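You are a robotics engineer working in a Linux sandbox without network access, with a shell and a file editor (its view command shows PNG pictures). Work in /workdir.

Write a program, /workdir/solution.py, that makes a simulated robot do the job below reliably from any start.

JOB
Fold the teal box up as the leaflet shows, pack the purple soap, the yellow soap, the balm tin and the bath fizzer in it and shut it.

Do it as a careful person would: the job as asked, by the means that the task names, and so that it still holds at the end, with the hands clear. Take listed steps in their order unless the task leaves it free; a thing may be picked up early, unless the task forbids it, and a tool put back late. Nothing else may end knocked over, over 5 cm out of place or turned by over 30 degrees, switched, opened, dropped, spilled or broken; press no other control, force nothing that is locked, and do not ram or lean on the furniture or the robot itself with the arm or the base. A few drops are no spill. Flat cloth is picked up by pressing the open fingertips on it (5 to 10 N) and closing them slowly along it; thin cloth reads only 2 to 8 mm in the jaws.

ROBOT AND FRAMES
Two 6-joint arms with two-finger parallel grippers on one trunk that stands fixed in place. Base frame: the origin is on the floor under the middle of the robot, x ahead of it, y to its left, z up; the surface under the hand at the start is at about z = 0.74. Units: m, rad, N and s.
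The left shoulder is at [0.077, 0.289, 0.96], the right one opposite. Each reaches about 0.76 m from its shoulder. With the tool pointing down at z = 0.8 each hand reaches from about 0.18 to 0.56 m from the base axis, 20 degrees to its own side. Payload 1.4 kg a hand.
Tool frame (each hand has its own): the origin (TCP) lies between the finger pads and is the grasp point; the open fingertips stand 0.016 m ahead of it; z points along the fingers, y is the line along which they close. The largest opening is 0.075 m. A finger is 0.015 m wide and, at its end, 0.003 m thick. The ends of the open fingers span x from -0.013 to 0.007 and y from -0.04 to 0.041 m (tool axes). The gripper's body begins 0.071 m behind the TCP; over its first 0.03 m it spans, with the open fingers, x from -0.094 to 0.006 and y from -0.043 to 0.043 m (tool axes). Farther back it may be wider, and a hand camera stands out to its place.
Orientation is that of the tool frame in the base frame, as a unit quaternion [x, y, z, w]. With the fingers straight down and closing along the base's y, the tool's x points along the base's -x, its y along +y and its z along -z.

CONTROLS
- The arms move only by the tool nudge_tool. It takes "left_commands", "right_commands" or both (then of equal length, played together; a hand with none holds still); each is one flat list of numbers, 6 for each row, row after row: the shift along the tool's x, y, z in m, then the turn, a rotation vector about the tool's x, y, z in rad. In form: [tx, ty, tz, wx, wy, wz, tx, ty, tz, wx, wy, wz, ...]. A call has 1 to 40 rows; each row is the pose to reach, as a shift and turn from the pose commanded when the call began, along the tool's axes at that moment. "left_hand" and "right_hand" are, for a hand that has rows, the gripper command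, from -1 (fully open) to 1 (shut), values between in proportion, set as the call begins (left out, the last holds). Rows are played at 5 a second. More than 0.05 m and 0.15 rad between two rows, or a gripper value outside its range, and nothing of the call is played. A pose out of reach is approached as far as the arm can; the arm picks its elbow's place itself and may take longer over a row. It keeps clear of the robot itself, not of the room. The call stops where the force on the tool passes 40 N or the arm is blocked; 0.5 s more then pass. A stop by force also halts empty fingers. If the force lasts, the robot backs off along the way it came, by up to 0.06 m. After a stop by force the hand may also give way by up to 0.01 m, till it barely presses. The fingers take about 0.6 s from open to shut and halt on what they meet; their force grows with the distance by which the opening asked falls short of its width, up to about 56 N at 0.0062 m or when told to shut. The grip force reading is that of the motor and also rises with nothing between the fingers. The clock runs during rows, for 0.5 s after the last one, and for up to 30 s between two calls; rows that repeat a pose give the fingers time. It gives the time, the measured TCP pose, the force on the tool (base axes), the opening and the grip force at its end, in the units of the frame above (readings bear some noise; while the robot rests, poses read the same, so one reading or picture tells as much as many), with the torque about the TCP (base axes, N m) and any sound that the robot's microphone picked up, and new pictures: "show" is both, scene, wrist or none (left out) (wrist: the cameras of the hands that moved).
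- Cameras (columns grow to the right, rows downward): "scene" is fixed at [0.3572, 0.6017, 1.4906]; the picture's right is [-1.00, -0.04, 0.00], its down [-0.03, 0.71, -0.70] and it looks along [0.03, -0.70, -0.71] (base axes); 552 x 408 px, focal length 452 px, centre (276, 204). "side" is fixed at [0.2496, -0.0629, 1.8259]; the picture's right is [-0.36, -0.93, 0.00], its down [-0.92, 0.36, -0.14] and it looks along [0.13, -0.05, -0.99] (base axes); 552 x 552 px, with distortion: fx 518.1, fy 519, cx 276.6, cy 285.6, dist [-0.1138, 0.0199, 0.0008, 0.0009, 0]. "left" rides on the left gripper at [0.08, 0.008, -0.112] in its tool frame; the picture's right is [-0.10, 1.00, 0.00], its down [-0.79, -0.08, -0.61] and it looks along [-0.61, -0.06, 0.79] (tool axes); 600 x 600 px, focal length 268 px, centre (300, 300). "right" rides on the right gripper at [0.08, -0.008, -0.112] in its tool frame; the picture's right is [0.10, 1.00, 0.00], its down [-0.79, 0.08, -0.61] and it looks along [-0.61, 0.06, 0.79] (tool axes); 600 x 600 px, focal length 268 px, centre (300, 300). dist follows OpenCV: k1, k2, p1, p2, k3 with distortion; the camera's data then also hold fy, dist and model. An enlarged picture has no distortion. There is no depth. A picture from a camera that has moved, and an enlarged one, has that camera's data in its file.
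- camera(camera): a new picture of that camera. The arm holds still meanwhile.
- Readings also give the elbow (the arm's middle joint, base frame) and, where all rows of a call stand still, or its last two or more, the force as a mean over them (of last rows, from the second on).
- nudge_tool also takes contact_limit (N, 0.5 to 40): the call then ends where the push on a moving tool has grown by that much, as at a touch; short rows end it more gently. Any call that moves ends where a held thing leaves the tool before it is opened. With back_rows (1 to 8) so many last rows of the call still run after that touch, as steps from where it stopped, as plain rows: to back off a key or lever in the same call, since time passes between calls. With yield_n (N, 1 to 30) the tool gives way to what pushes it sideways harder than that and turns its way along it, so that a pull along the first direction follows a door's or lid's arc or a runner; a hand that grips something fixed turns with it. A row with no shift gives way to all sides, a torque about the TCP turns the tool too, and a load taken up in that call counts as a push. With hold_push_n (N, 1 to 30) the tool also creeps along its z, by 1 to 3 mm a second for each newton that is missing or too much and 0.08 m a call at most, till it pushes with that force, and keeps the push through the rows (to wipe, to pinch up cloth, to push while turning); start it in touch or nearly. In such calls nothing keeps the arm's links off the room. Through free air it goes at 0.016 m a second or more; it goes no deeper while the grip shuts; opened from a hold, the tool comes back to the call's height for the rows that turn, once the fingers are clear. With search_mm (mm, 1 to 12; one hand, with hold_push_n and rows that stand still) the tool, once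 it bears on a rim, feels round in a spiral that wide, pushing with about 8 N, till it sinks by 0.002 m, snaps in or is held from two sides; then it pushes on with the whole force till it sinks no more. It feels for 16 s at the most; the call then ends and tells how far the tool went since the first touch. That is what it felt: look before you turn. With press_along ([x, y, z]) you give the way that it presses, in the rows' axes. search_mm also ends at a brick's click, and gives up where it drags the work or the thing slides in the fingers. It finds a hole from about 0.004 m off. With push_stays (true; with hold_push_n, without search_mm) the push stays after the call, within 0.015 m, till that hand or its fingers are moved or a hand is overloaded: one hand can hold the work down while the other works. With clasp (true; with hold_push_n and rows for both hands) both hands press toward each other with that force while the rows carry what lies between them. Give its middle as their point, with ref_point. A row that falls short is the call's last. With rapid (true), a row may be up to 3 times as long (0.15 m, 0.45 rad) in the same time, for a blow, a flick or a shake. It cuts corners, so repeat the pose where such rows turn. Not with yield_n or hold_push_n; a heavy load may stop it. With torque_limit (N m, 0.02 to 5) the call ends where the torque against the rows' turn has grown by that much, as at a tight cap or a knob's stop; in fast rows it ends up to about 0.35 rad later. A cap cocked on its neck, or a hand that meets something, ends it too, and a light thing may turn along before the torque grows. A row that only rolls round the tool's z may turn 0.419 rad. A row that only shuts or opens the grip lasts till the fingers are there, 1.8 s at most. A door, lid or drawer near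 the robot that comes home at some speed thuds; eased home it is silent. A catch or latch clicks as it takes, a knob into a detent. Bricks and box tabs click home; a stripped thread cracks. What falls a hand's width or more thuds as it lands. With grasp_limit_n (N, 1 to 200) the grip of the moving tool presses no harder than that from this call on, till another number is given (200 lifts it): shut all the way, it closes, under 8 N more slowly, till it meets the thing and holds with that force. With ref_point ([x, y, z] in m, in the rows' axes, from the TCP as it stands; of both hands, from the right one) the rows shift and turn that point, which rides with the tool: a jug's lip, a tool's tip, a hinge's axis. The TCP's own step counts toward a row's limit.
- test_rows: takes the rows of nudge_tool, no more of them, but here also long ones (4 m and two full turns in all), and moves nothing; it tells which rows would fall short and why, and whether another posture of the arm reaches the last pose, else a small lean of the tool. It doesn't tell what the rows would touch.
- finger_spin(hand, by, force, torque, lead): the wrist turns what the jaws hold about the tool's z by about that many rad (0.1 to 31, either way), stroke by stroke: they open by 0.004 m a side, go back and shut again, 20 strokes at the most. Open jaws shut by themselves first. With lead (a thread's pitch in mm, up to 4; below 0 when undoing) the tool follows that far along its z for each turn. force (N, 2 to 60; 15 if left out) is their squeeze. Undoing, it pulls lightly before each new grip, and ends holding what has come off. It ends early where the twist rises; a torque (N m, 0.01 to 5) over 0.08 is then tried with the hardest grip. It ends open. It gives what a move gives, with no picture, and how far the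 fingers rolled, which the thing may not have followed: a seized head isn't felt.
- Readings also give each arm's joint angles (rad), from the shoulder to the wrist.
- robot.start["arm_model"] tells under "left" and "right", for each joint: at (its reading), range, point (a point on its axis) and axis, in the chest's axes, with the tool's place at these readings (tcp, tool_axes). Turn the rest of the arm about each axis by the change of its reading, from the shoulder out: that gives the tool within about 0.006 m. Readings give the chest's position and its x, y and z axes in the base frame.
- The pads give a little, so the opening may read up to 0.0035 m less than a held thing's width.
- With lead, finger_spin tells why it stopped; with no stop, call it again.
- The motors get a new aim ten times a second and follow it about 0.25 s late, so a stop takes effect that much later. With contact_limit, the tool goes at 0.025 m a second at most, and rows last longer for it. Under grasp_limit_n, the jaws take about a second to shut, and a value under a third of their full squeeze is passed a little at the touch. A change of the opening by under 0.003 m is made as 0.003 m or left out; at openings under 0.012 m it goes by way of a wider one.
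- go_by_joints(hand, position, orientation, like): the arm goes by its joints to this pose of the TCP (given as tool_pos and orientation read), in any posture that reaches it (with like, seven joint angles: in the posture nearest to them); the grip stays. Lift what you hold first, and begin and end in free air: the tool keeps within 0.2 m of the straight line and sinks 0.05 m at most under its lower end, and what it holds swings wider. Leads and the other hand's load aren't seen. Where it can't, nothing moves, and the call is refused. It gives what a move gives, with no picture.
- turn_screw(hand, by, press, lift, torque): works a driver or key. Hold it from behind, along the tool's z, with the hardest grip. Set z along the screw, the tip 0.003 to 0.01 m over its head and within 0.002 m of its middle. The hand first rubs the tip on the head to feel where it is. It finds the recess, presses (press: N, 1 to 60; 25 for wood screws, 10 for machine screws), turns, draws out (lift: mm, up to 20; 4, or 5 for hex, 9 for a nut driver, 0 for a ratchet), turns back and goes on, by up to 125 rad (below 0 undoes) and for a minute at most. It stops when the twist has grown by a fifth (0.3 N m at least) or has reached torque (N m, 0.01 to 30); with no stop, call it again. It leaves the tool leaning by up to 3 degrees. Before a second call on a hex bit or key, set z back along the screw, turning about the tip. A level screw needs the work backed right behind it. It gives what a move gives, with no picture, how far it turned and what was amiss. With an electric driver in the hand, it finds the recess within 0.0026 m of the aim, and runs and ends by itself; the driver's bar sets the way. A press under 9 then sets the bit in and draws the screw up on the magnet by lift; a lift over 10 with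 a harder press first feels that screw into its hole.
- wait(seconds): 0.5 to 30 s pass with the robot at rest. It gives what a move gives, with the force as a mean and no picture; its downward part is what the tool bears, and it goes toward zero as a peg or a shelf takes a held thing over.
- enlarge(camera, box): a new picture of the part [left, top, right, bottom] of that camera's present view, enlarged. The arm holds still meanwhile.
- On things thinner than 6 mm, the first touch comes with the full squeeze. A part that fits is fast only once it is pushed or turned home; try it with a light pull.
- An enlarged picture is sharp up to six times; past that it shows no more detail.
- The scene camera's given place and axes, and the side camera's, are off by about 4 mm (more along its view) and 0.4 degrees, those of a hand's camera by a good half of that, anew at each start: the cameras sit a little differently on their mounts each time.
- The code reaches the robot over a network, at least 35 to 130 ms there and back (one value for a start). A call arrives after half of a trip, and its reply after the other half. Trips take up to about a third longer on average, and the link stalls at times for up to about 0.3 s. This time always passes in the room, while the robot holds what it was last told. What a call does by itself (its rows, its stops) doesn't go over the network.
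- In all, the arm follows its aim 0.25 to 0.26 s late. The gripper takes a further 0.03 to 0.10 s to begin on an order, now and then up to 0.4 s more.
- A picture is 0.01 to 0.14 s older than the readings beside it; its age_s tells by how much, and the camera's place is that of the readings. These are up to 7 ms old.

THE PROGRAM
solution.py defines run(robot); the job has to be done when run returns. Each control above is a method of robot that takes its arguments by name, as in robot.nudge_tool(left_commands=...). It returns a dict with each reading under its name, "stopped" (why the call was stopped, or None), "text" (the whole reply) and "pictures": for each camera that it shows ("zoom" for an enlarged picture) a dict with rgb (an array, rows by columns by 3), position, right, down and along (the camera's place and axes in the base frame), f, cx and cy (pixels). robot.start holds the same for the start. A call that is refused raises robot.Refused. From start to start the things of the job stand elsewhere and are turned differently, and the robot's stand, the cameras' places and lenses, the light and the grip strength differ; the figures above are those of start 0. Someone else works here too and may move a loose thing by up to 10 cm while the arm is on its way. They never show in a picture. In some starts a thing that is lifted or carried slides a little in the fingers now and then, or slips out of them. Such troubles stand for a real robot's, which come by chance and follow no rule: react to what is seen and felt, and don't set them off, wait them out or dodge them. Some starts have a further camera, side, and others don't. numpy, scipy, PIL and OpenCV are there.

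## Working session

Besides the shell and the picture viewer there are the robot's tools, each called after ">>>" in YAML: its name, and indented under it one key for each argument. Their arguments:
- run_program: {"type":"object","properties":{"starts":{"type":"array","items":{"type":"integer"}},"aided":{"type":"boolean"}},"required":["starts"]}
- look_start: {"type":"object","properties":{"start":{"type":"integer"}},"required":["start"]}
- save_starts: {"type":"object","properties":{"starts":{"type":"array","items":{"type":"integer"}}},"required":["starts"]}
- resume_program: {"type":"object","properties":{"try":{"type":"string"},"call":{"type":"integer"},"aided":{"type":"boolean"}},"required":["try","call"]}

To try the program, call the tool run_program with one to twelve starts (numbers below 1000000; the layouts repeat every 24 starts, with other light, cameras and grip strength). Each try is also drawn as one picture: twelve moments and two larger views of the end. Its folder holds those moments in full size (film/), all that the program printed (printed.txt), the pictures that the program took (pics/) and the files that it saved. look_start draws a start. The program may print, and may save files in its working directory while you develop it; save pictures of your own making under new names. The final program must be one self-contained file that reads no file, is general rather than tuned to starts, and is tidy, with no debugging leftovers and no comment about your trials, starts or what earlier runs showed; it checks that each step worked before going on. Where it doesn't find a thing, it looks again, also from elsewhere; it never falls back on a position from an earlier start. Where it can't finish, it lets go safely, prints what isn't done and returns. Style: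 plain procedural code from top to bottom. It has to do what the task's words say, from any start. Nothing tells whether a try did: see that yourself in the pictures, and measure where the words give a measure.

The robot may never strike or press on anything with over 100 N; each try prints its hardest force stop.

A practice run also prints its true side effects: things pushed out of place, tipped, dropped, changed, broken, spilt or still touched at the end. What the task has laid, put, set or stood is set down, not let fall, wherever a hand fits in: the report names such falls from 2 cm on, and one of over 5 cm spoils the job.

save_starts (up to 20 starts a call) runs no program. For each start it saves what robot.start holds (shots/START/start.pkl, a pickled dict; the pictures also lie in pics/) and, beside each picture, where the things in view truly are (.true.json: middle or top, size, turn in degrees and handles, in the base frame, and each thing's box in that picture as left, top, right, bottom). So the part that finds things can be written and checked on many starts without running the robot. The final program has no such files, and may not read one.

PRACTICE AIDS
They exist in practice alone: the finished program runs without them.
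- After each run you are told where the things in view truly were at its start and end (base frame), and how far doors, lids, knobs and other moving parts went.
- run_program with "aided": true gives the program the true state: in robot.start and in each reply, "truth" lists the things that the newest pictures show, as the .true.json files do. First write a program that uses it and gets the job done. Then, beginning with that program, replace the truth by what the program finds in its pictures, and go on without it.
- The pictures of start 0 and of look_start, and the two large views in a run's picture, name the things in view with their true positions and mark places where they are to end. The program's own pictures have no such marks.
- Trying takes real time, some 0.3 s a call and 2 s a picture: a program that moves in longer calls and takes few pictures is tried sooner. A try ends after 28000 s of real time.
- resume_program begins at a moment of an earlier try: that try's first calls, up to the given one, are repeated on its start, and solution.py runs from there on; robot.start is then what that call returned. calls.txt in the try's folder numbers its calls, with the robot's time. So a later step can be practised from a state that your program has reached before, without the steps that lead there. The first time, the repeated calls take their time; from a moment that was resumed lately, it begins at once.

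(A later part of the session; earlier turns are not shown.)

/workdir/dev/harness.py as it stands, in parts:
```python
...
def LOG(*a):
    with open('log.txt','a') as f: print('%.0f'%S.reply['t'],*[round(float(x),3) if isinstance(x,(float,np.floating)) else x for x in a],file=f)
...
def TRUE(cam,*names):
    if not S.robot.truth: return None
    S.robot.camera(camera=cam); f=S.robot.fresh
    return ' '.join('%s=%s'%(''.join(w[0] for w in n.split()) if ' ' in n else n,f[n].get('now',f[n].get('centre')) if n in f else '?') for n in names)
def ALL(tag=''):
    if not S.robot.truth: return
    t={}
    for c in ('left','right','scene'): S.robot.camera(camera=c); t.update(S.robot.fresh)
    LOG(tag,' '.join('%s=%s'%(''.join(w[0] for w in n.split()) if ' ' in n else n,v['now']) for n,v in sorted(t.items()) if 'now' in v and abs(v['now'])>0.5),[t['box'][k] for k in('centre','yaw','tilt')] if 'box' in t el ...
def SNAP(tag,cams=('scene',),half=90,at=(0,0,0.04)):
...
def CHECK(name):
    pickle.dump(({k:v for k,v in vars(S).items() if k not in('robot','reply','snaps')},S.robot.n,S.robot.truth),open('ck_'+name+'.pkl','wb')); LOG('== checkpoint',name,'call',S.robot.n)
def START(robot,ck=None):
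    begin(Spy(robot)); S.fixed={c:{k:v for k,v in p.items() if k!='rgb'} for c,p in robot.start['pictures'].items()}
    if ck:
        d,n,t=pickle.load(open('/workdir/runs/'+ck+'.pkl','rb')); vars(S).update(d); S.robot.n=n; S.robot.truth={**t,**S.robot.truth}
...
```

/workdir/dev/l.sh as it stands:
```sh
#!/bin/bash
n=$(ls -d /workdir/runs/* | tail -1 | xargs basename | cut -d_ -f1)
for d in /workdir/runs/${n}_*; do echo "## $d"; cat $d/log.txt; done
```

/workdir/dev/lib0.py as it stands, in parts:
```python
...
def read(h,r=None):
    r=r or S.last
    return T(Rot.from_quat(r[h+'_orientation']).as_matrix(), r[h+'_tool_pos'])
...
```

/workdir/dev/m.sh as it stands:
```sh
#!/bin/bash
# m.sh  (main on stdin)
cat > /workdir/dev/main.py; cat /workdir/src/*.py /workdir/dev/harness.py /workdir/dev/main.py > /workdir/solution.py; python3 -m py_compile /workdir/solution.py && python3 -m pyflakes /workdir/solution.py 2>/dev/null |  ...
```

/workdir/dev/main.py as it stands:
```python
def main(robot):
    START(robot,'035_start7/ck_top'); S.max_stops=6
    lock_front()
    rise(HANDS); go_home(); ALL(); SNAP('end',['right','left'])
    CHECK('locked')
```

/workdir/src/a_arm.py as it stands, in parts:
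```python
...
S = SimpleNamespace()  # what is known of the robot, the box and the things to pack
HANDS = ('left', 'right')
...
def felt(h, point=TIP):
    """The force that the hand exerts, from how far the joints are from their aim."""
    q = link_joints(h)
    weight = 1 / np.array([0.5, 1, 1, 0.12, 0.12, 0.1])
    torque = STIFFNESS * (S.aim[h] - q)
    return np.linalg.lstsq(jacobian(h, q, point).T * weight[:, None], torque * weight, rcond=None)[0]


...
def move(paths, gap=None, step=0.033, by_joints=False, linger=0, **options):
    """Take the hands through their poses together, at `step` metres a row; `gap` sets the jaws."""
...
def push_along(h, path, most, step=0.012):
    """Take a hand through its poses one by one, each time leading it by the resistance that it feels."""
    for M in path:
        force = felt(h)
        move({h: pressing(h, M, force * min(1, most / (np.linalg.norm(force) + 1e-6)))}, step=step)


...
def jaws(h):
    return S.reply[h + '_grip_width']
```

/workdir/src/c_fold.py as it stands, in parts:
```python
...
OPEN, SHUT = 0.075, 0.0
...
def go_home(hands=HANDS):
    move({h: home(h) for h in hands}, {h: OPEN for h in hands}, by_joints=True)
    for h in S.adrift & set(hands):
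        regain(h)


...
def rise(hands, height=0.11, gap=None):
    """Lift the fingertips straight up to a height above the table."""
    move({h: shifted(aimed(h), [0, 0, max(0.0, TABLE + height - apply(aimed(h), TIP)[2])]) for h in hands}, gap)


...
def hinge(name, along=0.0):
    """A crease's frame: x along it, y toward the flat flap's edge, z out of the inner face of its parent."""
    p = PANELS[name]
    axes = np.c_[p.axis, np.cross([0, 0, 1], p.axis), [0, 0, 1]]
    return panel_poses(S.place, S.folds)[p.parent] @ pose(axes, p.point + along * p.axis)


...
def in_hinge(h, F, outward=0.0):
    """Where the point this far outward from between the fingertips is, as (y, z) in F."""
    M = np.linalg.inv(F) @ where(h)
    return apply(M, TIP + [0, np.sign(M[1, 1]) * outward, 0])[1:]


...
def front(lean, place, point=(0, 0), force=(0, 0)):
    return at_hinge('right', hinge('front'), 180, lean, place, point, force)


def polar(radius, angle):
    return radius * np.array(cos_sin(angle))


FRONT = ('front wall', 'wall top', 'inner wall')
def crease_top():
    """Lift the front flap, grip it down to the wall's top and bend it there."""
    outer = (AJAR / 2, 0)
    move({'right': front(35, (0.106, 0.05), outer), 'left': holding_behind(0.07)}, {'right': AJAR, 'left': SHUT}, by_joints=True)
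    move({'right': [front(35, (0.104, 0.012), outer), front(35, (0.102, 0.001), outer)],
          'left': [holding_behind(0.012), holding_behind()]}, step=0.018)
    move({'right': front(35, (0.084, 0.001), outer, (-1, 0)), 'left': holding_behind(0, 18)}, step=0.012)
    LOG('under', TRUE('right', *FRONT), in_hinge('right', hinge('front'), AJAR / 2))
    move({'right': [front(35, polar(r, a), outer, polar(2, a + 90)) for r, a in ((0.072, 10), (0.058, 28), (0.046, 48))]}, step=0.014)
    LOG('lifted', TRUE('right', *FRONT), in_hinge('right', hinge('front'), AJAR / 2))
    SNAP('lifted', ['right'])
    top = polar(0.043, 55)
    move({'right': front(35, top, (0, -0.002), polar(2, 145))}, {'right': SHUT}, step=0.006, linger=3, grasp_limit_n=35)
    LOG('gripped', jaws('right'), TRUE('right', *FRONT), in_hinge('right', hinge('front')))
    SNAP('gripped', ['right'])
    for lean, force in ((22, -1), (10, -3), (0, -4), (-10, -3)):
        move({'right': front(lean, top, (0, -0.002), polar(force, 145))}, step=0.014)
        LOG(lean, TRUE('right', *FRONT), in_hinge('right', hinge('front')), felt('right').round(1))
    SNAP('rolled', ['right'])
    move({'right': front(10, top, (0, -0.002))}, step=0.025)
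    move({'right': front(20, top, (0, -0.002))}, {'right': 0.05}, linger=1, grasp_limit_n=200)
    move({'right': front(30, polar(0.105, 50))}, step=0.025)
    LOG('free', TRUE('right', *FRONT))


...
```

```bash
cd /workdir; dev/l.sh | cut -c1-200
```

```text
## /workdir/runs/036_start7
417 (0.06, 0.05) fw=27.4 wt=28.8 iw=4.0 ls=78.1 rs=75.1 lfe=84.7 rfe=85.3 [0.0618 0.0491] [-0.   1.5 -0.3]
419 (0.025, 0.066) fw=54.3 wt=33.3 iw=5.2 ls=78.1 rs=75.1 lfe=84.7 rfe=85.3 [0.0246 0.0675] [ 0.1  2.3 -0.6]
420 (-0.005, 0.069) fw=82.0 wt=33.8 iw=5.2 ls=77.9 rs=75.1 lfe=87.4 rfe=87.0 [-0.0103  0.0719] [0.1 1.8 0.4]
421 (-0.022, 0.066) fw=92.8 wt=36.4 iw=6.2 ls=77.8 rs=76.0 lfe=102.8 rfe=100.9 [-0.0259  0.0679] [-0.1  1.8 -2.1]
423 (-0.031, 0.056) fw=93.9 wt=49.9 iw=10.8 ls=77.5 rs=77.2 lfe=108.2 rfe=108.4 [-0.0325  0.0591] [ 0.4  1.  -6.1]
425 (-0.034, 0.044) fw=93.6 wt=58.6 iw=14.3 ls=79.9 rs=79.8 lfe=112.6 rfe=112.7 [-0.0347  0.0526] [  0.4  -0.5 -11.3]
426 (-0.034, 0.036) fw=93.2 wt=60.1 iw=20.2 ls=81.5 rs=81.5 lfe=113.8 rfe=113.9 [-0.0344  0.0492] [  0.9  -2.  -17.5]
428 (-0.033, 0.03) fw=91.5 wt=77.9 iw=25.5 ls=91.8 rs=91.9 lfe=112.2 rfe=112.7 [-0.0313  0.0378] [  0.5  -5.  -18.2]
429 (-0.028, 0.022) fw=91.5 wt=78.0 iw=25.6 ls=91.8 rs=91.9 lfe=112.0 rfe=112.3 [-0.0312  0.0377] [  0.7  -4.9 -17.2]
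433 pinched 0.028 fw=88.6 wt=76.0 iw=37.3 ls=91.8 rs=91.9 [-0.0133  0.0365] []
436 low fw=90.7 wt=93.7 iw=34.5 ls=89.9 rs=89.9 [-0.0148  0.026 ] [ 0.6 -0.2 -7.6]
438 pinched 0.017 fw=89.9 wt=96.6 iw=59.4 ls=90.1 rs=90.1 [-0.0089  0.0248] []
440 pressed 0.017 fw=89.8 wt=96.6 iw=59.5 ls=90.0 rs=90.0 [-0.0083  0.0239] []
442 pressed 0.017 fw=89.7 wt=96.8 iw=59.5 ls=90.0 rs=90.0 [-0.008   0.0229] []
445 opened fw=86.6 wt=86.1 iw=46.1 ls=88.9 rs=88.9
448  fw=52.6 iw=32.9 lbe=84.4 lfe=85.4 rbe=87.4 rfe=85.7 wt=55.8 [[0.333, 0.007, 0.742], -3.0, 0]
448 == checkpoint locked call 349
```

```bash
cd /workdir; python3 - <<'E'
s=open('src/c_fold.py').read()
a=s.index("    SNAP('lifted', ['right'])")
s=s[:a]+'''    for radius in (0.054, 0.043):
        top = polar(radius, 55)
        move({'right': front(35, top, (0, -0.002), polar(2, 145))}, {'right': 0.016}, step=0.008)
        move({}, {'right': SHUT}, linger=3, grasp_limit_n=35)
        LOG('gripped', jaws('right'), TRUE('right', *FRONT), in_hinge('right', hinge('front')))
        for lean, force in ((22, -1), (10, -3), (0, -4), (-8, -3)):
            move({'right': front(lean, top, (0, -0.002), polar(force, 145))}, step=0.014)
            LOG(lean, TRUE('right', *FRONT), in_hinge('right', hinge('front')), felt('right').round(1))
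        move({'right': front(25, top, (0, -0.002), polar(1, 145))}, step=0.025)
        move({}, {'right': 0.016}, linger=1, grasp_limit_n=200)
        LOG('open', TRUE('right', *FRONT))
    move({'right': front(20, top, (0, -0.002))}, {'right': 0.05}, linger=1)
    move({'right': front(30, polar(0.105, 50))}, step=0.025)
    LOG('free', TRUE('right', *FRONT))


def lock_front():
    """Push the front wall up and its flap over the ears, press the inner wall down and pinch until it clicks."""
    def leading(gap, lean, place, force=(0, 0)):
        return front(lean, place, (-gap / 2 - 0.001, 0), force)

    def tell(tag):
        LOG(tag, jaws('right'), TRUE('right', *FRONT, 'left side', 'right side', 'left front ear', 'right front ear'), in_hinge('right', hinge('front'), -jaws('right') / 2), felt('right').round(1))

    wide, narrow = 0.05, 0.033
    move({'right': [leading(wide, 20, (0.11, 0.08)), leading(wide, 20, (0.10, 0.045))]}, {'right': wide})
    for lean, place, force in ((20, (0.06, 0.048), (-1, 0)), (20, (0.025, 0.062), (-2, 0)), (18, (-0.005, 0.066), (-2, 0)), (14, (-0.022, 0.063), (-2, -1)),
                               (8, (-0.031, 0.053), (-1, -3)), (4, (-0.033, 0.042), (-1, -5)), (0, (-0.033, 0.033), (0, -6))):
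        move({'right': leading(wide, lean, place, force)}, step=0.012)
        tell(place)
    move({'right': leading(narrow, 0, (-0.032, 0.032), (0, -6))}, {'right': narrow}, step=0.004)
    tell('narrow')
    for z in (0.022, 0.013, 0.007):
        move({'right': leading(narrow, 0, (-0.032, z), (0, -7 if z > 0.01 else -3))}, step=0.006)
        tell(z)
    SNAP('low', ['right'])
    move({'right': front(0, (-0.0035, 0.008))}, {'right': SHUT}, step=0.004, linger=3, grasp_limit_n=20)
    tell('pinched')
    SNAP('pinched', ['right'])
    for n in (8, 18):
        move({'right': front(0, (-0.004, 0.006), (0, 0), (0, -n))}, step=0.012, linger=1)
        tell('pressed')
    move({'right': front(0, (-0.004, 0.008))}, step=0.012, linger=1)
    move({}, {'right': 0.03}, linger=2, grasp_limit_n=200)
    tell('opened')
'''
open('src/c_fold.py','w').write(s)
E
dev/m.sh <<'E'
def main(robot):
    START(robot,'035_start7/ck_front'); S.max_stops=6
    crease_top(); CHECK('top')
    lock_front(); CHECK('pinched')
    rise(HANDS); go_home(); ALL(); SNAP('end',['right','left'])
    CHECK('locked')
E
```

```text
(no output)
```

>>> resume_program:
  try: "035_start7"
  call: 276
  aided: true

```text
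start 7: the program ran to its end; ended at 460 s after 78 calls; force stops 0; side effects: none; picture: runs/037_start7/film.png
truly, at the start (base frame, m): teal box middle [0.338, -0.02, 0.741], turned -121.0 degrees; purple soap middle [0.295, 0.186, 0.751], turned -87.0 degrees; teal box inside top [0.339, -0.021, 0.743], turned -121.0 degrees; yellow soap middle [0.467, -0.314, 0.751], turned 113.0 degrees; balm tin middle [0.441, 0.221, 0.75], turned -100.0 degrees; bath fizzer middle [0.371, -0.275, 0.752], turned 64.0 degrees; teal box wall top middle [0.232, 0.043, 0.741], turned to -0.0 degrees (shut 90.0, open 0.0); teal box front wall middle [0.253, 0.031, 0.741], turned to -0.0 degrees (shut 90.0, open 0.0); teal box inner wall middle [0.211, 0.056, 0.741], turned to 0.0 degrees (shut 90.0, open 0.0); teal box left front ear middle [0.31, 0.128, 0.741], turned to -0.0 degrees (shut 90.0, open 0.0); teal box left side middle [0.396, 0.077, 0.741], turned to 0.0 degrees (shut 90.0, open 0.0); teal box right front ear middle [0.193, -0.065, 0.741], turned to -0.0 degrees (shut 90.0, open 0.0); teal box right side middle [0.279, -0.117, 0.741], turned to 0.0 degrees (shut 90.0, open 0.0); teal box right back ear middle [0.363, -0.167, 0.741], turned to 0.0 degrees (shut 90.0, open 0.0); teal box back wall middle [0.422, -0.071, 0.741], turned to -0.0 degrees (shut 90.0, open 0.0); teal box left back ear middle [0.479, 0.026, 0.741], turned to 0.0 degrees (shut 90.0, open 0.0)
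truly, at the end (base frame, m): teal box middle [0.333, 0.032, 0.742], turned -3.0 degrees; purple soap middle [0.387, 0.441, 0.751], turned 1.0 degrees; teal box inside top [0.334, 0.034, 0.743], turned -3.0 degrees; yellow soap middle [0.293, -0.411, 0.751], turned -179.0 degrees; balm tin middle [0.287, 0.442, 0.75], turned -47.0 degrees; bath fizzer middle [0.297, -0.313, 0.752], turned 56.0 degrees; teal box inner wall middle [0.329, -0.061, 0.806], turned to 19.7 degrees (shut 90.0, open 0.0); teal box wall top middle [0.329, -0.066, 0.782], turned to 26.6 degrees (shut 90.0, open 0.0); teal box left back ear middle [0.261, 0.111, 0.77], turned to 85.5 degrees (shut 90.0, open 0.0); teal box front wall middle [0.33, -0.055, 0.76], turned to 59.6 degrees (shut 90.0, open 0.0); teal box left front ear middle [0.257, -0.039, 0.771], turned to 86.9 degrees (shut 90.0, open 0.0); teal box back wall middle [0.338, 0.13, 0.742], turned to -0.0 degrees (shut 90.0, open 0.0); teal box right back ear middle [0.412, 0.103, 0.77], turned to 87.4 degrees (shut 90.0, open 0.0); teal box left side middle [0.235, 0.037, 0.762], turned to 70.6 degrees (shut 90.0, open 0.0); teal box right front ear middle [0.403, -0.046, 0.771], turned to 86.7 degrees (shut 90.0, open 0.0); teal box lid middle [0.342, 0.223, 0.742], turned to 0.0 degrees (shut 90.0, open 0.0)
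truly, parts that move: teal box wall top turns from 90 (shut) to 0 (open) degrees: -0 at the start, -1.2 to 51.9 on the way, 26.6 at the end; teal box front wall turns from 90 (shut) to 0 (open) degrees: -0 at the start, -0 to 102.8 on the way, 59.6 at the end; teal box inner wall turns from 90 (shut) to 0 (open) degrees: 0 at the start, 0 to 40.6 on the way, 19.7 at the end; teal box left front ear turns from 90 (shut) to 0 (open) degrees: -0 at the start, -0.8 to 147.6 on the way, 86.9 at the end; teal box left side turns from 90 (shut) to 0 (open) degrees: 0 at the start, 0 to 134.6 on the way, 70.6 at the end; teal box right front ear turns from 90 (shut) to 0 (open) degrees: -0 at the start, -0 to 148.5 on the way, 86.7 at the end; teal box right side turns from 90 (shut) to 0 (open) degrees: 0 at the start, 0 to 131.7 on the way, 70.7 at the end; teal box right back ear turns from 90 (shut) to 0 (open) degrees: 0 at the start, 0 to 151.1 on the way, 87.4 at the end
```

```bash
cd /workdir; dev/l.sh | cut -c1-200
```

```text
## /workdir/runs/037_start7
398 under fw=11.5 wt=0.2 iw=0.0 [0.08   0.0014]
400 lifted fw=44.9 wt=6.5 iw=4.6 [0.0347 0.0355]
403 gripped 0.002 fw=52.7 wt=2.1 iw=0.4 [0.0325 0.0459]
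405 22 fw=50.0 wt=8.9 iw=8.9 [0.0331 0.0456] [-0.1 -0.6 -1. ]
407 10 fw=46.6 wt=14.2 iw=19.1 [0.0348 0.0448] [ 0.1 -1.8 -1.6]
409 0 fw=43.2 wt=14.2 iw=32.0 [0.0362 0.0436] [-0.2 -3.  -1.3]
410 -8 fw=43.3 wt=14.1 iw=40.6 [0.0345 0.0442] [ 0.  -2.2 -0.5]
414 open fw=40.2 wt=2.8 iw=18.9
418 gripped 0.002 fw=46.3 wt=-1.2 iw=11.1 [0.0311 0.0347]
420 22 fw=44.3 wt=4.7 iw=21.1 [0.0331 0.0344] [-0.4  1.  -1.5]
422 10 fw=43.3 wt=9.7 iw=28.8 [0.0347 0.0343] [-0.5 -0.9 -1.7]
424 0 fw=43.4 wt=14.2 iw=34.2 [0.0351 0.0348] [-0.5 -1.9 -1.6]
425 -8 fw=46.8 wt=16.7 iw=36.0 [0.0325 0.0378] [-0.2 -1.3 -2. ]
429 open fw=39.1 wt=5.2 iw=18.3
432 free fw=25.7 wt=4.0 iw=17.7
432 == checkpoint top call 313
434 (0.06, 0.048) 0.05 fw=30.8 wt=7.7 iw=25.2 ls=78.1 rs=75.1 lfe=84.7 rfe=85.3 [0.0621 0.0485] [-0.   1.7 -0.7]
436 (0.025, 0.062) 0.05 fw=58.4 wt=8.9 iw=26.5 ls=78.1 rs=75.1 lfe=84.7 rfe=85.3 [0.0264 0.0621] [ 0.3  2.5 -0.9]
437 (-0.005, 0.066) 0.05 fw=86.3 wt=8.8 iw=24.7 ls=77.9 rs=75.1 lfe=88.6 rfe=88.4 [-0.0061  0.0677] [-0.2  1.6 -0.1]
439 (-0.022, 0.063) 0.05 fw=94.5 wt=12.0 iw=28.9 ls=77.5 rs=75.0 lfe=112.3 rfe=107.3 [-0.0185  0.0645] [-0.   2.8 -2.7]
440 (-0.031, 0.053) 0.05 fw=97.9 wt=20.2 iw=38.6 ls=73.5 rs=73.8 lfe=127.4 rfe=127.8 [-0.027   0.0576] [ 0.1  1.9 -6.4]
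442 (-0.033, 0.042) 0.05 fw=100.3 wt=33.3 iw=39.1 ls=71.7 rs=72.6 lfe=132.6 rfe=137.1 [-0.0317  0.0508] [  0.6   1.4 -10.3]
443 (-0.033, 0.033) 0.05 fw=100.5 wt=33.8 iw=39.1 ls=71.9 rs=71.5 lfe=133.5 rfe=136.3 [-0.0317  0.0502] [  0.6   0.4 -14.9]
444 narrow 0.033 fw=100.4 wt=34.4 iw=39.0 ls=72.1 rs=71.8 lfe=134.1 rfe=134.5 [-0.0315  0.0499] [  0.8   0.8 -15.3]
446 0.022 0.033 fw=100.7 wt=35.2 iw=38.7 ls=72.5 rs=72.4 lfe=135.3 rfe=135.7 [-0.0317  0.0492] [  1.3   1.5 -20.7]
447 0.013 0.033 fw=100.7 wt=36.6 iw=37.9 ls=72.9 rs=72.9 lfe=136.4 rfe=136.6 [-0.0316  0.0481] [  1.5   2.2 -24.4]
448 0.007 0.033 fw=100.6 wt=37.3 iw=37.5 ls=73.0 rs=73.2 lfe=137.1 rfe=137.2 [-0.0317  0.0482] [  1.5   2.9 -23.2]
450 pinched 0.008 fw=102.0 wt=44.8 iw=28.6 ls=72.7 rs=72.7 lfe=146.1 rfe=146.5 [-0.0237  0.0466] [  1.7   0.5 -18.4]
452 pressed 0.0 fw=102.7 wt=48.2 iw=22.8 ls=71.9 rs=71.9 lfe=145.7 rfe=145.7 [-0.0194  0.0437] [  2.2   1.1 -26. ]
453 pressed 0.0 fw=102.7 wt=51.9 iw=18.3 ls=72.2 rs=72.2 lfe=146.4 rfe=146.4 [-0.0176  0.039 ] [  2.5   1.2 -33.7]
456 opened 0.03 fw=102.8 wt=50.0 iw=20.8 ls=71.6 rs=71.7 lfe=146.8 rfe=146.7 [-0.0221  0.0456] [  1.4   2.3 -19.4]
456 == checkpoint pinched call 347
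460  fw=59.6 iw=19.7 lbe=85.5 lfe=86.9 ls=70.6 rbe=87.4 rfe=86.7 wt=26.6 [[0.333, 0.032, 0.742], -3.0, 0]
460 == checkpoint locked call 354
```

```bash
cd /workdir; python3 - <<'E'
s=open('src/c_fold.py').read()
a=s.index("    for radius in (0.054, 0.043):")
s=s[:a]+'''    top = polar(0.044, 55)
    move({'right': front(35, top, force=polar(2, 145))}, {'right': 0.016}, step=0.008)
    move({}, {'right': SHUT}, linger=3, grasp_limit_n=50)
    LOG('gripped', jaws('right'), TRUE('right', *FRONT), in_hinge('right', hinge('front')))
    for lean, force in ((22, -1), (10, -3), (0, -4), (-8, -3)):
        move({'right': front(lean, top, force=polar(force, 145))}, step=0.014)
        LOG(lean, TRUE('right', *FRONT), in_hinge('right', hinge('front')), felt('right').round(1))
    move({'right': front(10, top)}, step=0.025)
    move({'right': front(20, top)}, {'right': 0.05}, linger=1, grasp_limit_n=200)
    move({'right': front(30, polar(0.105, 50))}, step=0.025)
    LOG('free', TRUE('right', *FRONT))


def lock_front():
    """Push the front wall up and its flap over the ears, press the inner wall down and pinch until it clicks."""
    def leading(gap, lean, place, force=(0, 0)):
        return front(lean, place, (-gap / 2 - 0.002, 0), force)

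    def tell(tag):
        LOG(tag, jaws('right'), TRUE('right', *FRONT, 'left side', 'right side', 'left front ear', 'right front ear'), in_hinge('right', hinge('front'), -jaws('right') / 2 - 0.002), felt('right').round(1))

    wide, middling, narrow = 0.05, 0.04, 0.033
    move({'right': [leading(wide, 20, (0.11, 0.08)), leading(wide, 20, (0.095, 0.038))]}, {'right': wide})
    for lean, place, force in ((20, (0.075, 0.04), (-1, 0)), (20, (0.05, 0.055), (-1.5, 0)), (20, (0.025, 0.07), (-2, 0)), (20, (0.002, 0.076), (-2, 0)), (18, (-0.014, 0.076), (-1.5, -1)),
                               (15, (-0.025, 0.064), (-1, -2)), (15, (-0.030, 0.053), (0, -4)), (15, (-0.032, 0.045), (0, -6))):
        move({'right': leading(wide, lean, place, force)}, step=0.012)
        tell(place)
    move({'right': leading(middling, 15, (-0.039, 0.044), (-2, -6))}, {'right': middling}, step=0.004)
    tell('middling')
    for z, n in ((0.038, 13), (0.031, 14)):
        move({'right': leading(middling, 12, (-0.039, z), (0, -n))}, step=0.006)
        tell(z)
    move({'right': leading(narrow, 6, (-0.034, 0.024), (0, -8))}, {'right': narrow}, step=0.004)
    tell('narrow')
    for z in (0.014, 0.007):
        move({'right': leading(narrow, 0, (-0.034, z), (0, -7 if z > 0.01 else -3))}, step=0.006)
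        tell(z)
    SNAP('low', ['right'])
    move({'right': front(0, (-0.0035, 0.008))}, {'right': SHUT}, step=0.004, linger=3, grasp_limit_n=20)
    tell('pinched')
    SNAP('pinched', ['right'])
    for n in (8, 18):
        move({'right': front(0, (-0.004, 0.006), (0, 0), (0, -n))}, step=0.012, linger=1)
        tell('pressed')
    move({'right': front(0, (-0.004, 0.008))}, step=0.012, linger=1)
    move({}, {'right': 0.03}, linger=2, grasp_limit_n=200)
    tell('opened')
'''
open('src/c_fold.py','w').write(s)
E
dev/m.sh <<'E'
def main(robot):
    START(robot,'035_start7/ck_front'); S.max_stops=6
    crease_top(); CHECK('top')
    lock_front(); CHECK('pinched')
    rise(HANDS); go_home(); ALL(); SNAP('end',['right','left'])
    CHECK('locked')
E
```

```text
(no output)
```

>>> resume_program:
  try: "035_start7"
  call: 276
  aided: true

```text
start 7: the program ran to its end; ended at 451 s after 68 calls; force stops 0; side effects: none; picture: runs/038_start7/film.png
truly, at the start (base frame, m): teal box middle [0.338, -0.02, 0.741], turned -121.0 degrees; purple soap middle [0.295, 0.186, 0.751], turned -87.0 degrees; teal box inside top [0.339, -0.021, 0.743], turned -121.0 degrees; yellow soap middle [0.467, -0.314, 0.751], turned 113.0 degrees; balm tin middle [0.441, 0.221, 0.75], turned -100.0 degrees; bath fizzer middle [0.371, -0.275, 0.752], turned 64.0 degrees; teal box wall top middle [0.232, 0.043, 0.741], turned to -0.0 degrees (shut 90.0, open 0.0); teal box front wall middle [0.253, 0.031, 0.741], turned to -0.0 degrees (shut 90.0, open 0.0); teal box inner wall middle [0.211, 0.056, 0.741], turned to 0.0 degrees (shut 90.0, open 0.0); teal box left front ear middle [0.31, 0.128, 0.741], turned to -0.0 degrees (shut 90.0, open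 0.0); teal box left side middle [0.396, 0.077, 0.741], turned to 0.0 degrees (shut 90.0, open 0.0); teal box right front ear middle [0.193, -0.065, 0.741], turned to -0.0 degrees (shut 90.0, open 0.0); teal box right side middle [0.279, -0.117, 0.741], turned to 0.0 degrees (shut 90.0, open 0.0); teal box right back ear middle [0.363, -0.167, 0.741], turned to 0.0 degrees (shut 90.0, open 0.0); teal box back wall middle [0.422, -0.071, 0.741], turned to -0.0 degrees (shut 90.0, open 0.0); teal box left back ear middle [0.479, 0.026, 0.741], turned to 0.0 degrees (shut 90.0, open 0.0)
truly, at the end (base frame, m): teal box middle [0.333, -0.016, 0.742], turned -3.0 degrees; purple soap middle [0.387, 0.441, 0.751], turned 1.0 degrees; teal box inside top [0.333, -0.014, 0.743], turned -3.0 degrees; yellow soap middle [0.293, -0.411, 0.751], turned -179.0 degrees; balm tin middle [0.287, 0.442, 0.75], turned -47.0 degrees; bath fizzer middle [0.297, -0.313, 0.752], turned 56.0 degrees; teal box inner wall middle [0.329, -0.103, 0.793], turned to 72.1 degrees (shut 90.0, open 0.0); teal box wall top middle [0.328, -0.12, 0.779], turned to 24.4 degrees (shut 90.0, open 0.0); teal box left front ear middle [0.261, -0.088, 0.767], turned to 85.4 degrees (shut 90.0, open 0.0); teal box front wall middle [0.329, -0.106, 0.759], turned to 52.0 degrees (shut 90.0, open 0.0); teal box left back ear middle [0.265, 0.066, 0.767], turned to 76.9 degrees (shut 90.0, open 0.0); teal box right front ear middle [0.399, -0.094, 0.768], turned to 85.9 degrees (shut 90.0, open 0.0); teal box lid middle [0.342, 0.175, 0.742], turned to 0.1 degrees (shut 90.0, open 0.0); teal box back wall middle [0.337, 0.082, 0.742], turned to -0.0 degrees (shut 90.0, open 0.0); teal box left lid wing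 middle [0.239, 0.182, 0.742], turned to 0.2 degrees (shut 90.0, open 0.0); teal box right back ear middle [0.408, 0.055, 0.767], turned to 87.3 degrees (shut 90.0, open 0.0)
truly, parts that move: teal box wall top turns from 90 (shut) to 0 (open) degrees: -0 at the start, -0 to 50.7 on the way, 24.4 at the end; teal box front wall turns from 90 (shut) to 0 (open) degrees: -0 at the start, -0 to 92.2 on the way, 52 at the end; teal box inner wall turns from 90 (shut) to 0 (open) degrees: 0 at the start, 0 to 123.4 on the way, 72.1 at the end; teal box left front ear turns from 90 (shut) to 0 (open) degrees: -0 at the start, -0 to 99.7 on the way, 85.4 at the end; teal box left side turns from 90 (shut) to 0 (open) degrees: 0 at the start, 0 to 87.2 on the way, 87 at the end; teal box right front ear turns from 90 (shut) to 0 (open) degrees: -0 at the start, -0 to 104.2 on the way, 85.9 at the end; teal box right side turns from 90 (shut) to 0 (open) degrees: 0 at the start, 0 to 87.2 on the way, 87 at the end; teal box right back ear turns from 90 (shut) to 0 (open) degrees: 0 at the start, 0 to 87.5 on the way, 87.3 at the end
```

```bash
cd /workdir; dev/l.sh | cut -c1-200
```

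```text
## /workdir/runs/038_start7
398 under fw=11.5 wt=0.2 iw=0.0 [0.0804 0.002 ]
400 lifted fw=45.1 wt=6.3 iw=4.5 [0.0347 0.0351]
402 gripped 0.002 fw=51.1 wt=2.7 iw=1.1 [0.0264 0.0361]
405 22 fw=52.5 wt=11.1 iw=4.4 [0.0269 0.0375] [-0.1  0.2 -2.8]
407 10 fw=49.5 wt=24.4 iw=6.5 [0.0289 0.0363] [-0.2 -1.7 -3. ]
408 0 fw=43.7 wt=40.6 iw=6.9 [0.0322 0.034 ] [-0.3 -2.3 -1.7]
410 -8 fw=43.6 wt=48.5 iw=6.9 [0.0312 0.0347] [-0.3 -1.6 -1. ]
414 free fw=25.6 wt=22.0 iw=1.4
414 == checkpoint top call 297
416 (0.075, 0.04) 0.05 fw=25.6 wt=22.0 iw=1.4 ls=78.1 rs=75.1 lfe=84.7 rfe=85.3 [0.0708 0.0407] [ 0.1 -0.4  0.9]
418 (0.05, 0.055) 0.05 fw=37.9 wt=31.1 iw=4.2 ls=78.1 rs=75.1 lfe=84.7 rfe=85.3 [0.0471 0.0584] [ 0.2  1.3 -1.6]
419 (0.025, 0.07) 0.05 fw=56.2 wt=32.0 iw=4.4 ls=78.1 rs=75.1 lfe=84.7 rfe=85.3 [0.0236 0.0702] [-0.   1.6  0.5]
421 (0.002, 0.076) 0.05 fw=72.4 wt=33.3 iw=4.4 ls=78.1 rs=75.1 lfe=84.8 rfe=85.3 [0.0014 0.0751] [-0.4  1.4  1.2]
422 (-0.014, 0.076) 0.05 fw=83.7 wt=33.3 iw=4.4 ls=77.9 rs=75.1 lfe=87.9 rfe=87.6 [-0.0134  0.0744] [-0.1  1.3 -0.5]
423 (-0.025, 0.064) 0.05 fw=92.2 wt=39.5 iw=7.2 ls=77.9 rs=76.1 lfe=99.1 rfe=100.9 [-0.0279  0.0679] [ 0.   0.6 -3.4]
424 (-0.03, 0.053) 0.05 fw=92.2 wt=40.6 iw=21.5 ls=78.4 rs=76.8 lfe=99.7 rfe=102.6 [-0.0321  0.0608] [ 0.3  0.2 -7.8]
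425 (-0.032, 0.045) 0.05 fw=91.9 wt=35.2 iw=49.5 ls=79.0 rs=78.4 lfe=98.0 rfe=102.5 [-0.0344  0.0508] [ 0.3 -0.3 -9.1]
427 middling 0.04 fw=91.8 wt=43.2 iw=50.1 ls=81.1 rs=81.4 lfe=99.3 rfe=104.2 [-0.0369  0.0468] [ 0.3  2.5 -8.9]
430 0.038 0.04 fw=91.4 wt=37.2 iw=69.9 ls=81.9 rs=83.8 lfe=97.0 rfe=101.6 [-0.0345  0.0405] [  0.5   0.4 -16.7]
431 0.031 0.04 fw=88.3 wt=41.5 iw=102.3 ls=84.8 rs=84.8 lfe=89.3 rfe=89.3 [-0.032   0.0094] [-0.4 -3.5 -3.9]
434 narrow 0.033 fw=88.0 wt=38.6 iw=102.7 ls=85.0 rs=85.0 lfe=89.3 rfe=89.3 [-0.032   0.0088] [ 0.1 -1.9 -0.3]
435 0.014 0.033 fw=87.9 wt=38.0 iw=102.4 ls=85.0 rs=85.0 lfe=89.3 rfe=89.3 [-0.0324  0.005 ] [ 0.3 -1.3 -2.5]
436 0.007 0.033 fw=87.9 wt=38.0 iw=102.2 ls=85.0 rs=85.0 lfe=89.3 rfe=89.3 [-0.0333  0.0048] [ 0.3 -0.4 -1.8]
440 pinched 0.019 fw=90.4 wt=40.5 iw=123.4 ls=86.6 rs=86.6 lfe=89.8 rfe=89.8 [-0.0196  0.0026] [ 0.4 -1.6  3.5]
442 pressed 0.016 fw=90.5 wt=45.8 iw=122.3 ls=86.9 rs=86.9 lfe=89.9 rfe=89.9 [-0.0167  0.0014] [ 0.6 -1.3 -5.2]
443 pressed 0.016 fw=90.5 wt=45.9 iw=122.3 ls=87.0 rs=87.0 lfe=89.9 rfe=89.9 [-0.0164  0.0005] [  0.9  -1.4 -14.9]
447 opened 0.031 fw=88.3 wt=39.0 iw=111.3 ls=87.0 rs=87.0 lfe=89.4 rfe=89.4 [-0.0271  0.0063] [ 0.6 -1.4  1.1]
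447 == checkpoint pinched call 337
450  fw=52.0 iw=72.1 lbe=76.9 lfe=85.4 rbe=87.3 rfe=85.9 wt=24.4 [[0.333, -0.016, 0.742], -3.0, 0]
450 == checkpoint locked call 344
```

```bash
cd /workdir; python3 - <<'E'
s=open('src/c_fold.py').read()
a=s.index("    for lean, place, force in ((20, (0.075, 0.04)"); b=s.index("    SNAP('low', ['right'])")
s=s[:a]+'''    move({'right': [leading(wide, 20, place, (-1.5, 0)) for place in ((0.075, 0.04), (0.05, 0.055), (0.025, 0.07), (0.004, 0.076))]}, step=0.012)
    for place in ((-0.008, 0.075), (-0.015, 0.068), (-0.021, 0.060), (-0.025, 0.051), (-0.027, 0.044)):
        push_along('right', [leading(wide, 15, place)], 8)
        tell(place)
    move({'right': leading(middling, 15, (-0.031, 0.043), (-1, -7))}, {'right': middling}, step=0.004)
    tell('middling')
    for z in (0.037, 0.031, 0.025):
        push_along('right', [leading(middling, 10, (-0.033, z))], 18, 0.006)
        tell(z)
    move({'right': leading(narrow, 4, (-0.032, 0.018), (0, -7))}, {'right': narrow}, step=0.004)
    tell('narrow')
    for z in (0.012, 0.008):
        push_along('right', [leading(narrow, 0, (-0.033, z))], 12, 0.006)
        tell(z)
'''+s[b:]
s=s.replace("wide, middling, narrow = 0.05, 0.04, 0.033","wide, middling, narrow = 0.05, 0.04, 0.035")
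open('src/c_fold.py','w').write(s)
E
dev/m.sh <<'E'
def main(robot):
    START(robot,'035_start7/ck_top'); S.max_stops=6
    lock_front(); CHECK('pinched')
    rise(HANDS); go_home(); ALL(); SNAP('end',['right','left'])
    CHECK('locked')
E
```

```text
(no output)
```

>>> resume_program:
  try: "035_start7"
  call: 302
  aided: true

```text
start 7: the program ran to its end; ended at 448 s after 44 calls; force stops 0; side effects: none; picture: runs/039_start7/film.png
truly, at the start (base frame, m): teal box middle [0.338, -0.02, 0.741], turned -121.0 degrees; purple soap middle [0.295, 0.186, 0.751], turned -87.0 degrees; teal box inside top [0.339, -0.021, 0.743], turned -121.0 degrees; yellow soap middle [0.467, -0.314, 0.751], turned 113.0 degrees; balm tin middle [0.441, 0.221, 0.75], turned -100.0 degrees; bath fizzer middle [0.371, -0.275, 0.752], turned 64.0 degrees; teal box wall top middle [0.232, 0.043, 0.741], turned to -0.0 degrees (shut 90.0, open 0.0); teal box front wall middle [0.253, 0.031, 0.741], turned to -0.0 degrees (shut 90.0, open 0.0); teal box inner wall middle [0.211, 0.056, 0.741], turned to 0.0 degrees (shut 90.0, open 0.0); teal box left front ear middle [0.31, 0.128, 0.741], turned to -0.0 degrees (shut 90.0, open 0.0); teal box left side middle [0.396, 0.077, 0.741], turned to 0.0 degrees (shut 90.0, open 0.0); teal box right front ear middle [0.193, -0.065, 0.741], turned to -0.0 degrees (shut 90.0, open 0.0); teal box right side middle [0.279, -0.117, 0.741], turned to 0.0 degrees (shut 90.0, open 0.0); teal box right back ear middle [0.363, -0.167, 0.741], turned to 0.0 degrees (shut 90.0, open 0.0); teal box back wall middle [0.422, -0.071, 0.741], turned to -0.0 degrees (shut 90.0, open 0.0); teal box left back ear middle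 [0.479, 0.026, 0.741], turned to 0.0 degrees (shut 90.0, open 0.0)
truly, at the end (base frame, m): teal box middle [0.33, -0.009, 0.742], turned -3.0 degrees; purple soap middle [0.387, 0.441, 0.751], turned 1.0 degrees; teal box inside top [0.33, -0.007, 0.743], turned -3.0 degrees; yellow soap middle [0.293, -0.411, 0.751], turned -179.0 degrees; balm tin middle [0.287, 0.442, 0.75], turned -47.0 degrees; bath fizzer middle [0.297, -0.313, 0.752], turned 56.0 degrees; teal box inner wall middle [0.326, -0.097, 0.794], turned to 71.3 degrees (shut 90.0, open 0.0); teal box wall top middle [0.325, -0.113, 0.779], turned to 21.0 degrees (shut 90.0, open 0.0); teal box left front ear middle [0.258, -0.081, 0.767], turned to 85.4 degrees (shut 90.0, open 0.0); teal box front wall middle [0.326, -0.099, 0.759], turned to 51.8 degrees (shut 90.0, open 0.0); teal box left back ear middle [0.262, 0.07, 0.767], turned to 85.4 degrees (shut 90.0, open 0.0); teal box right front ear middle [0.396, -0.087, 0.768], turned to 85.9 degrees (shut 90.0, open 0.0); teal box lid middle [0.339, 0.182, 0.742], turned to -0.2 degrees (shut 90.0, open 0.0); teal box back wall middle [0.335, 0.089, 0.742], turned to 0.1 degrees (shut 90.0, open 0.0); teal box left lid wing middle [0.236, 0.19, 0.742], turned to 0.1 degrees (shut 90.0, open 0.0); teal box right back ear middle [0.405, 0.062, 0.767], turned to 87.2 degrees (shut 90.0, open 0.0)
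truly, parts that move: teal box wall top turns from 90 (shut) to 0 (open) degrees: -0 at the start, -0 to 44.2 on the way, 21 at the end; teal box front wall turns from 90 (shut) to 0 (open) degrees: -0 at the start, -0 to 92.2 on the way, 51.8 at the end; teal box inner wall turns from 90 (shut) to 0 (open) degrees: 0 at the start, 0 to 123.6 on the way, 71.3 at the end; teal box left front ear turns from 90 (shut) to 0 (open) degrees: -0 at the start, -0 to 99.7 on the way, 85.4 at the end; teal box left side turns from 90 (shut) to 0 (open) degrees: 0 at the start, 0 to 86.6 on the way, 86.5 at the end; teal box right front ear turns from 90 (shut) to 0 (open) degrees: -0 at the start, -0 to 104.1 on the way, 85.9 at the end; teal box right side turns from 90 (shut) to 0 (open) degrees: 0 at the start, 0 to 86.6 on the way, 86.5 at the end; teal box right back ear turns from 90 (shut) to 0 (open) degrees: 0 at the start, 0 to 87.5 on the way, 87.2 at the end
```

```bash
cd /workdir; dev/l.sh | cut -c1-200
```

```text
## /workdir/runs/039_start7
420 (-0.008, 0.075) 0.05 fw=79.8 wt=34.2 iw=5.6 ls=77.9 rs=75.1 lfe=86.8 rfe=86.4 [-0.0108  0.077 ] [-0.2  1.5  0.2]
421 (-0.015, 0.068) 0.05 fw=85.3 wt=35.2 iw=6.4 ls=77.9 rs=75.2 lfe=88.5 rfe=89.6 [-0.019  0.075] [ 0.1  1.6 -2.5]
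422 (-0.021, 0.06) 0.05 fw=92.2 wt=41.1 iw=8.9 ls=78.0 rs=76.3 lfe=99.6 rfe=101.7 [-0.0287  0.0659] [ 0.4  0.5 -3.8]
423 (-0.025, 0.051) 0.05 fw=92.2 wt=41.5 iw=19.3 ls=78.4 rs=76.8 lfe=99.7 rfe=102.7 [-0.0313  0.061 ] [ 0.9  0.5 -7.7]
424 (-0.027, 0.044) 0.05 fw=91.9 wt=35.0 iw=49.2 ls=78.9 rs=78.3 lfe=97.9 rfe=102.6 [-0.034   0.0508] [  1.3  -0.4 -10. ]
426 middling 0.04 fw=91.7 wt=41.6 iw=53.0 ls=81.1 rs=81.6 lfe=98.8 rfe=104.1 [-0.0351  0.0459] [ 0.5 -0.  -9.3]
428 0.037 0.04 fw=91.6 wt=42.1 iw=55.9 ls=81.6 rs=82.4 lfe=98.7 rfe=103.9 [-0.0352  0.044 ] [  1.2   0.5 -13.2]
429 0.031 0.04 fw=90.6 wt=43.1 iw=94.1 ls=84.5 rs=84.5 lfe=92.6 rfe=92.6 [-0.0327  0.0238] [  1.3  -0.8 -10.3]
430 0.025 0.04 fw=88.3 wt=41.9 iw=101.5 ls=84.8 rs=84.8 lfe=89.3 rfe=89.3 [-0.0331  0.0102] [ 0.6 -3.3 -2.3]
432 narrow 0.035 fw=87.5 wt=39.2 iw=98.6 ls=84.9 rs=84.9 lfe=89.2 rfe=89.2 [-0.0342  0.0071] [-0.4 -2.2 -0.9]
434 0.012 0.035 fw=87.1 wt=37.7 iw=98.3 ls=84.9 rs=84.9 lfe=89.2 rfe=89.1 [-0.0333  0.0085] [-0.5 -2.6  0.6]
435 0.008 0.035 fw=87.1 wt=37.7 iw=98.3 ls=84.9 rs=84.9 lfe=89.2 rfe=89.1 [-0.0334  0.0085] [-0.4 -2.6  0.2]
438 pinched 0.028 fw=89.5 wt=28.1 iw=119.0 ls=85.3 rs=85.3 lfe=89.5 rfe=89.5 [-0.0281  0.0051] [ 0.  -1.9  2.8]
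439 pressed 0.022 fw=90.1 wt=35.0 iw=122.0 ls=86.2 rs=86.2 lfe=89.6 rfe=89.6 [-0.0232  0.0018] [ 0.2 -1.5 -4.9]
441 pressed 0.022 fw=90.1 wt=35.0 iw=122.0 ls=86.4 rs=86.4 lfe=89.6 rfe=89.6 [-0.023   0.0007] [  0.6  -1.5 -14.5]
444 opened 0.03 fw=87.9 wt=33.8 iw=110.5 ls=86.4 rs=86.4 lfe=89.3 rfe=89.3 [-0.0299  0.0074] [ 0.4 -1.6  0.8]
444 == checkpoint pinched call 339
447  fw=51.8 iw=71.3 lbe=85.4 lfe=85.4 rbe=87.2 rfe=85.9 wt=21.0 [[0.33, -0.009, 0.742], -3.0, 0]
447 == checkpoint locked call 346
```

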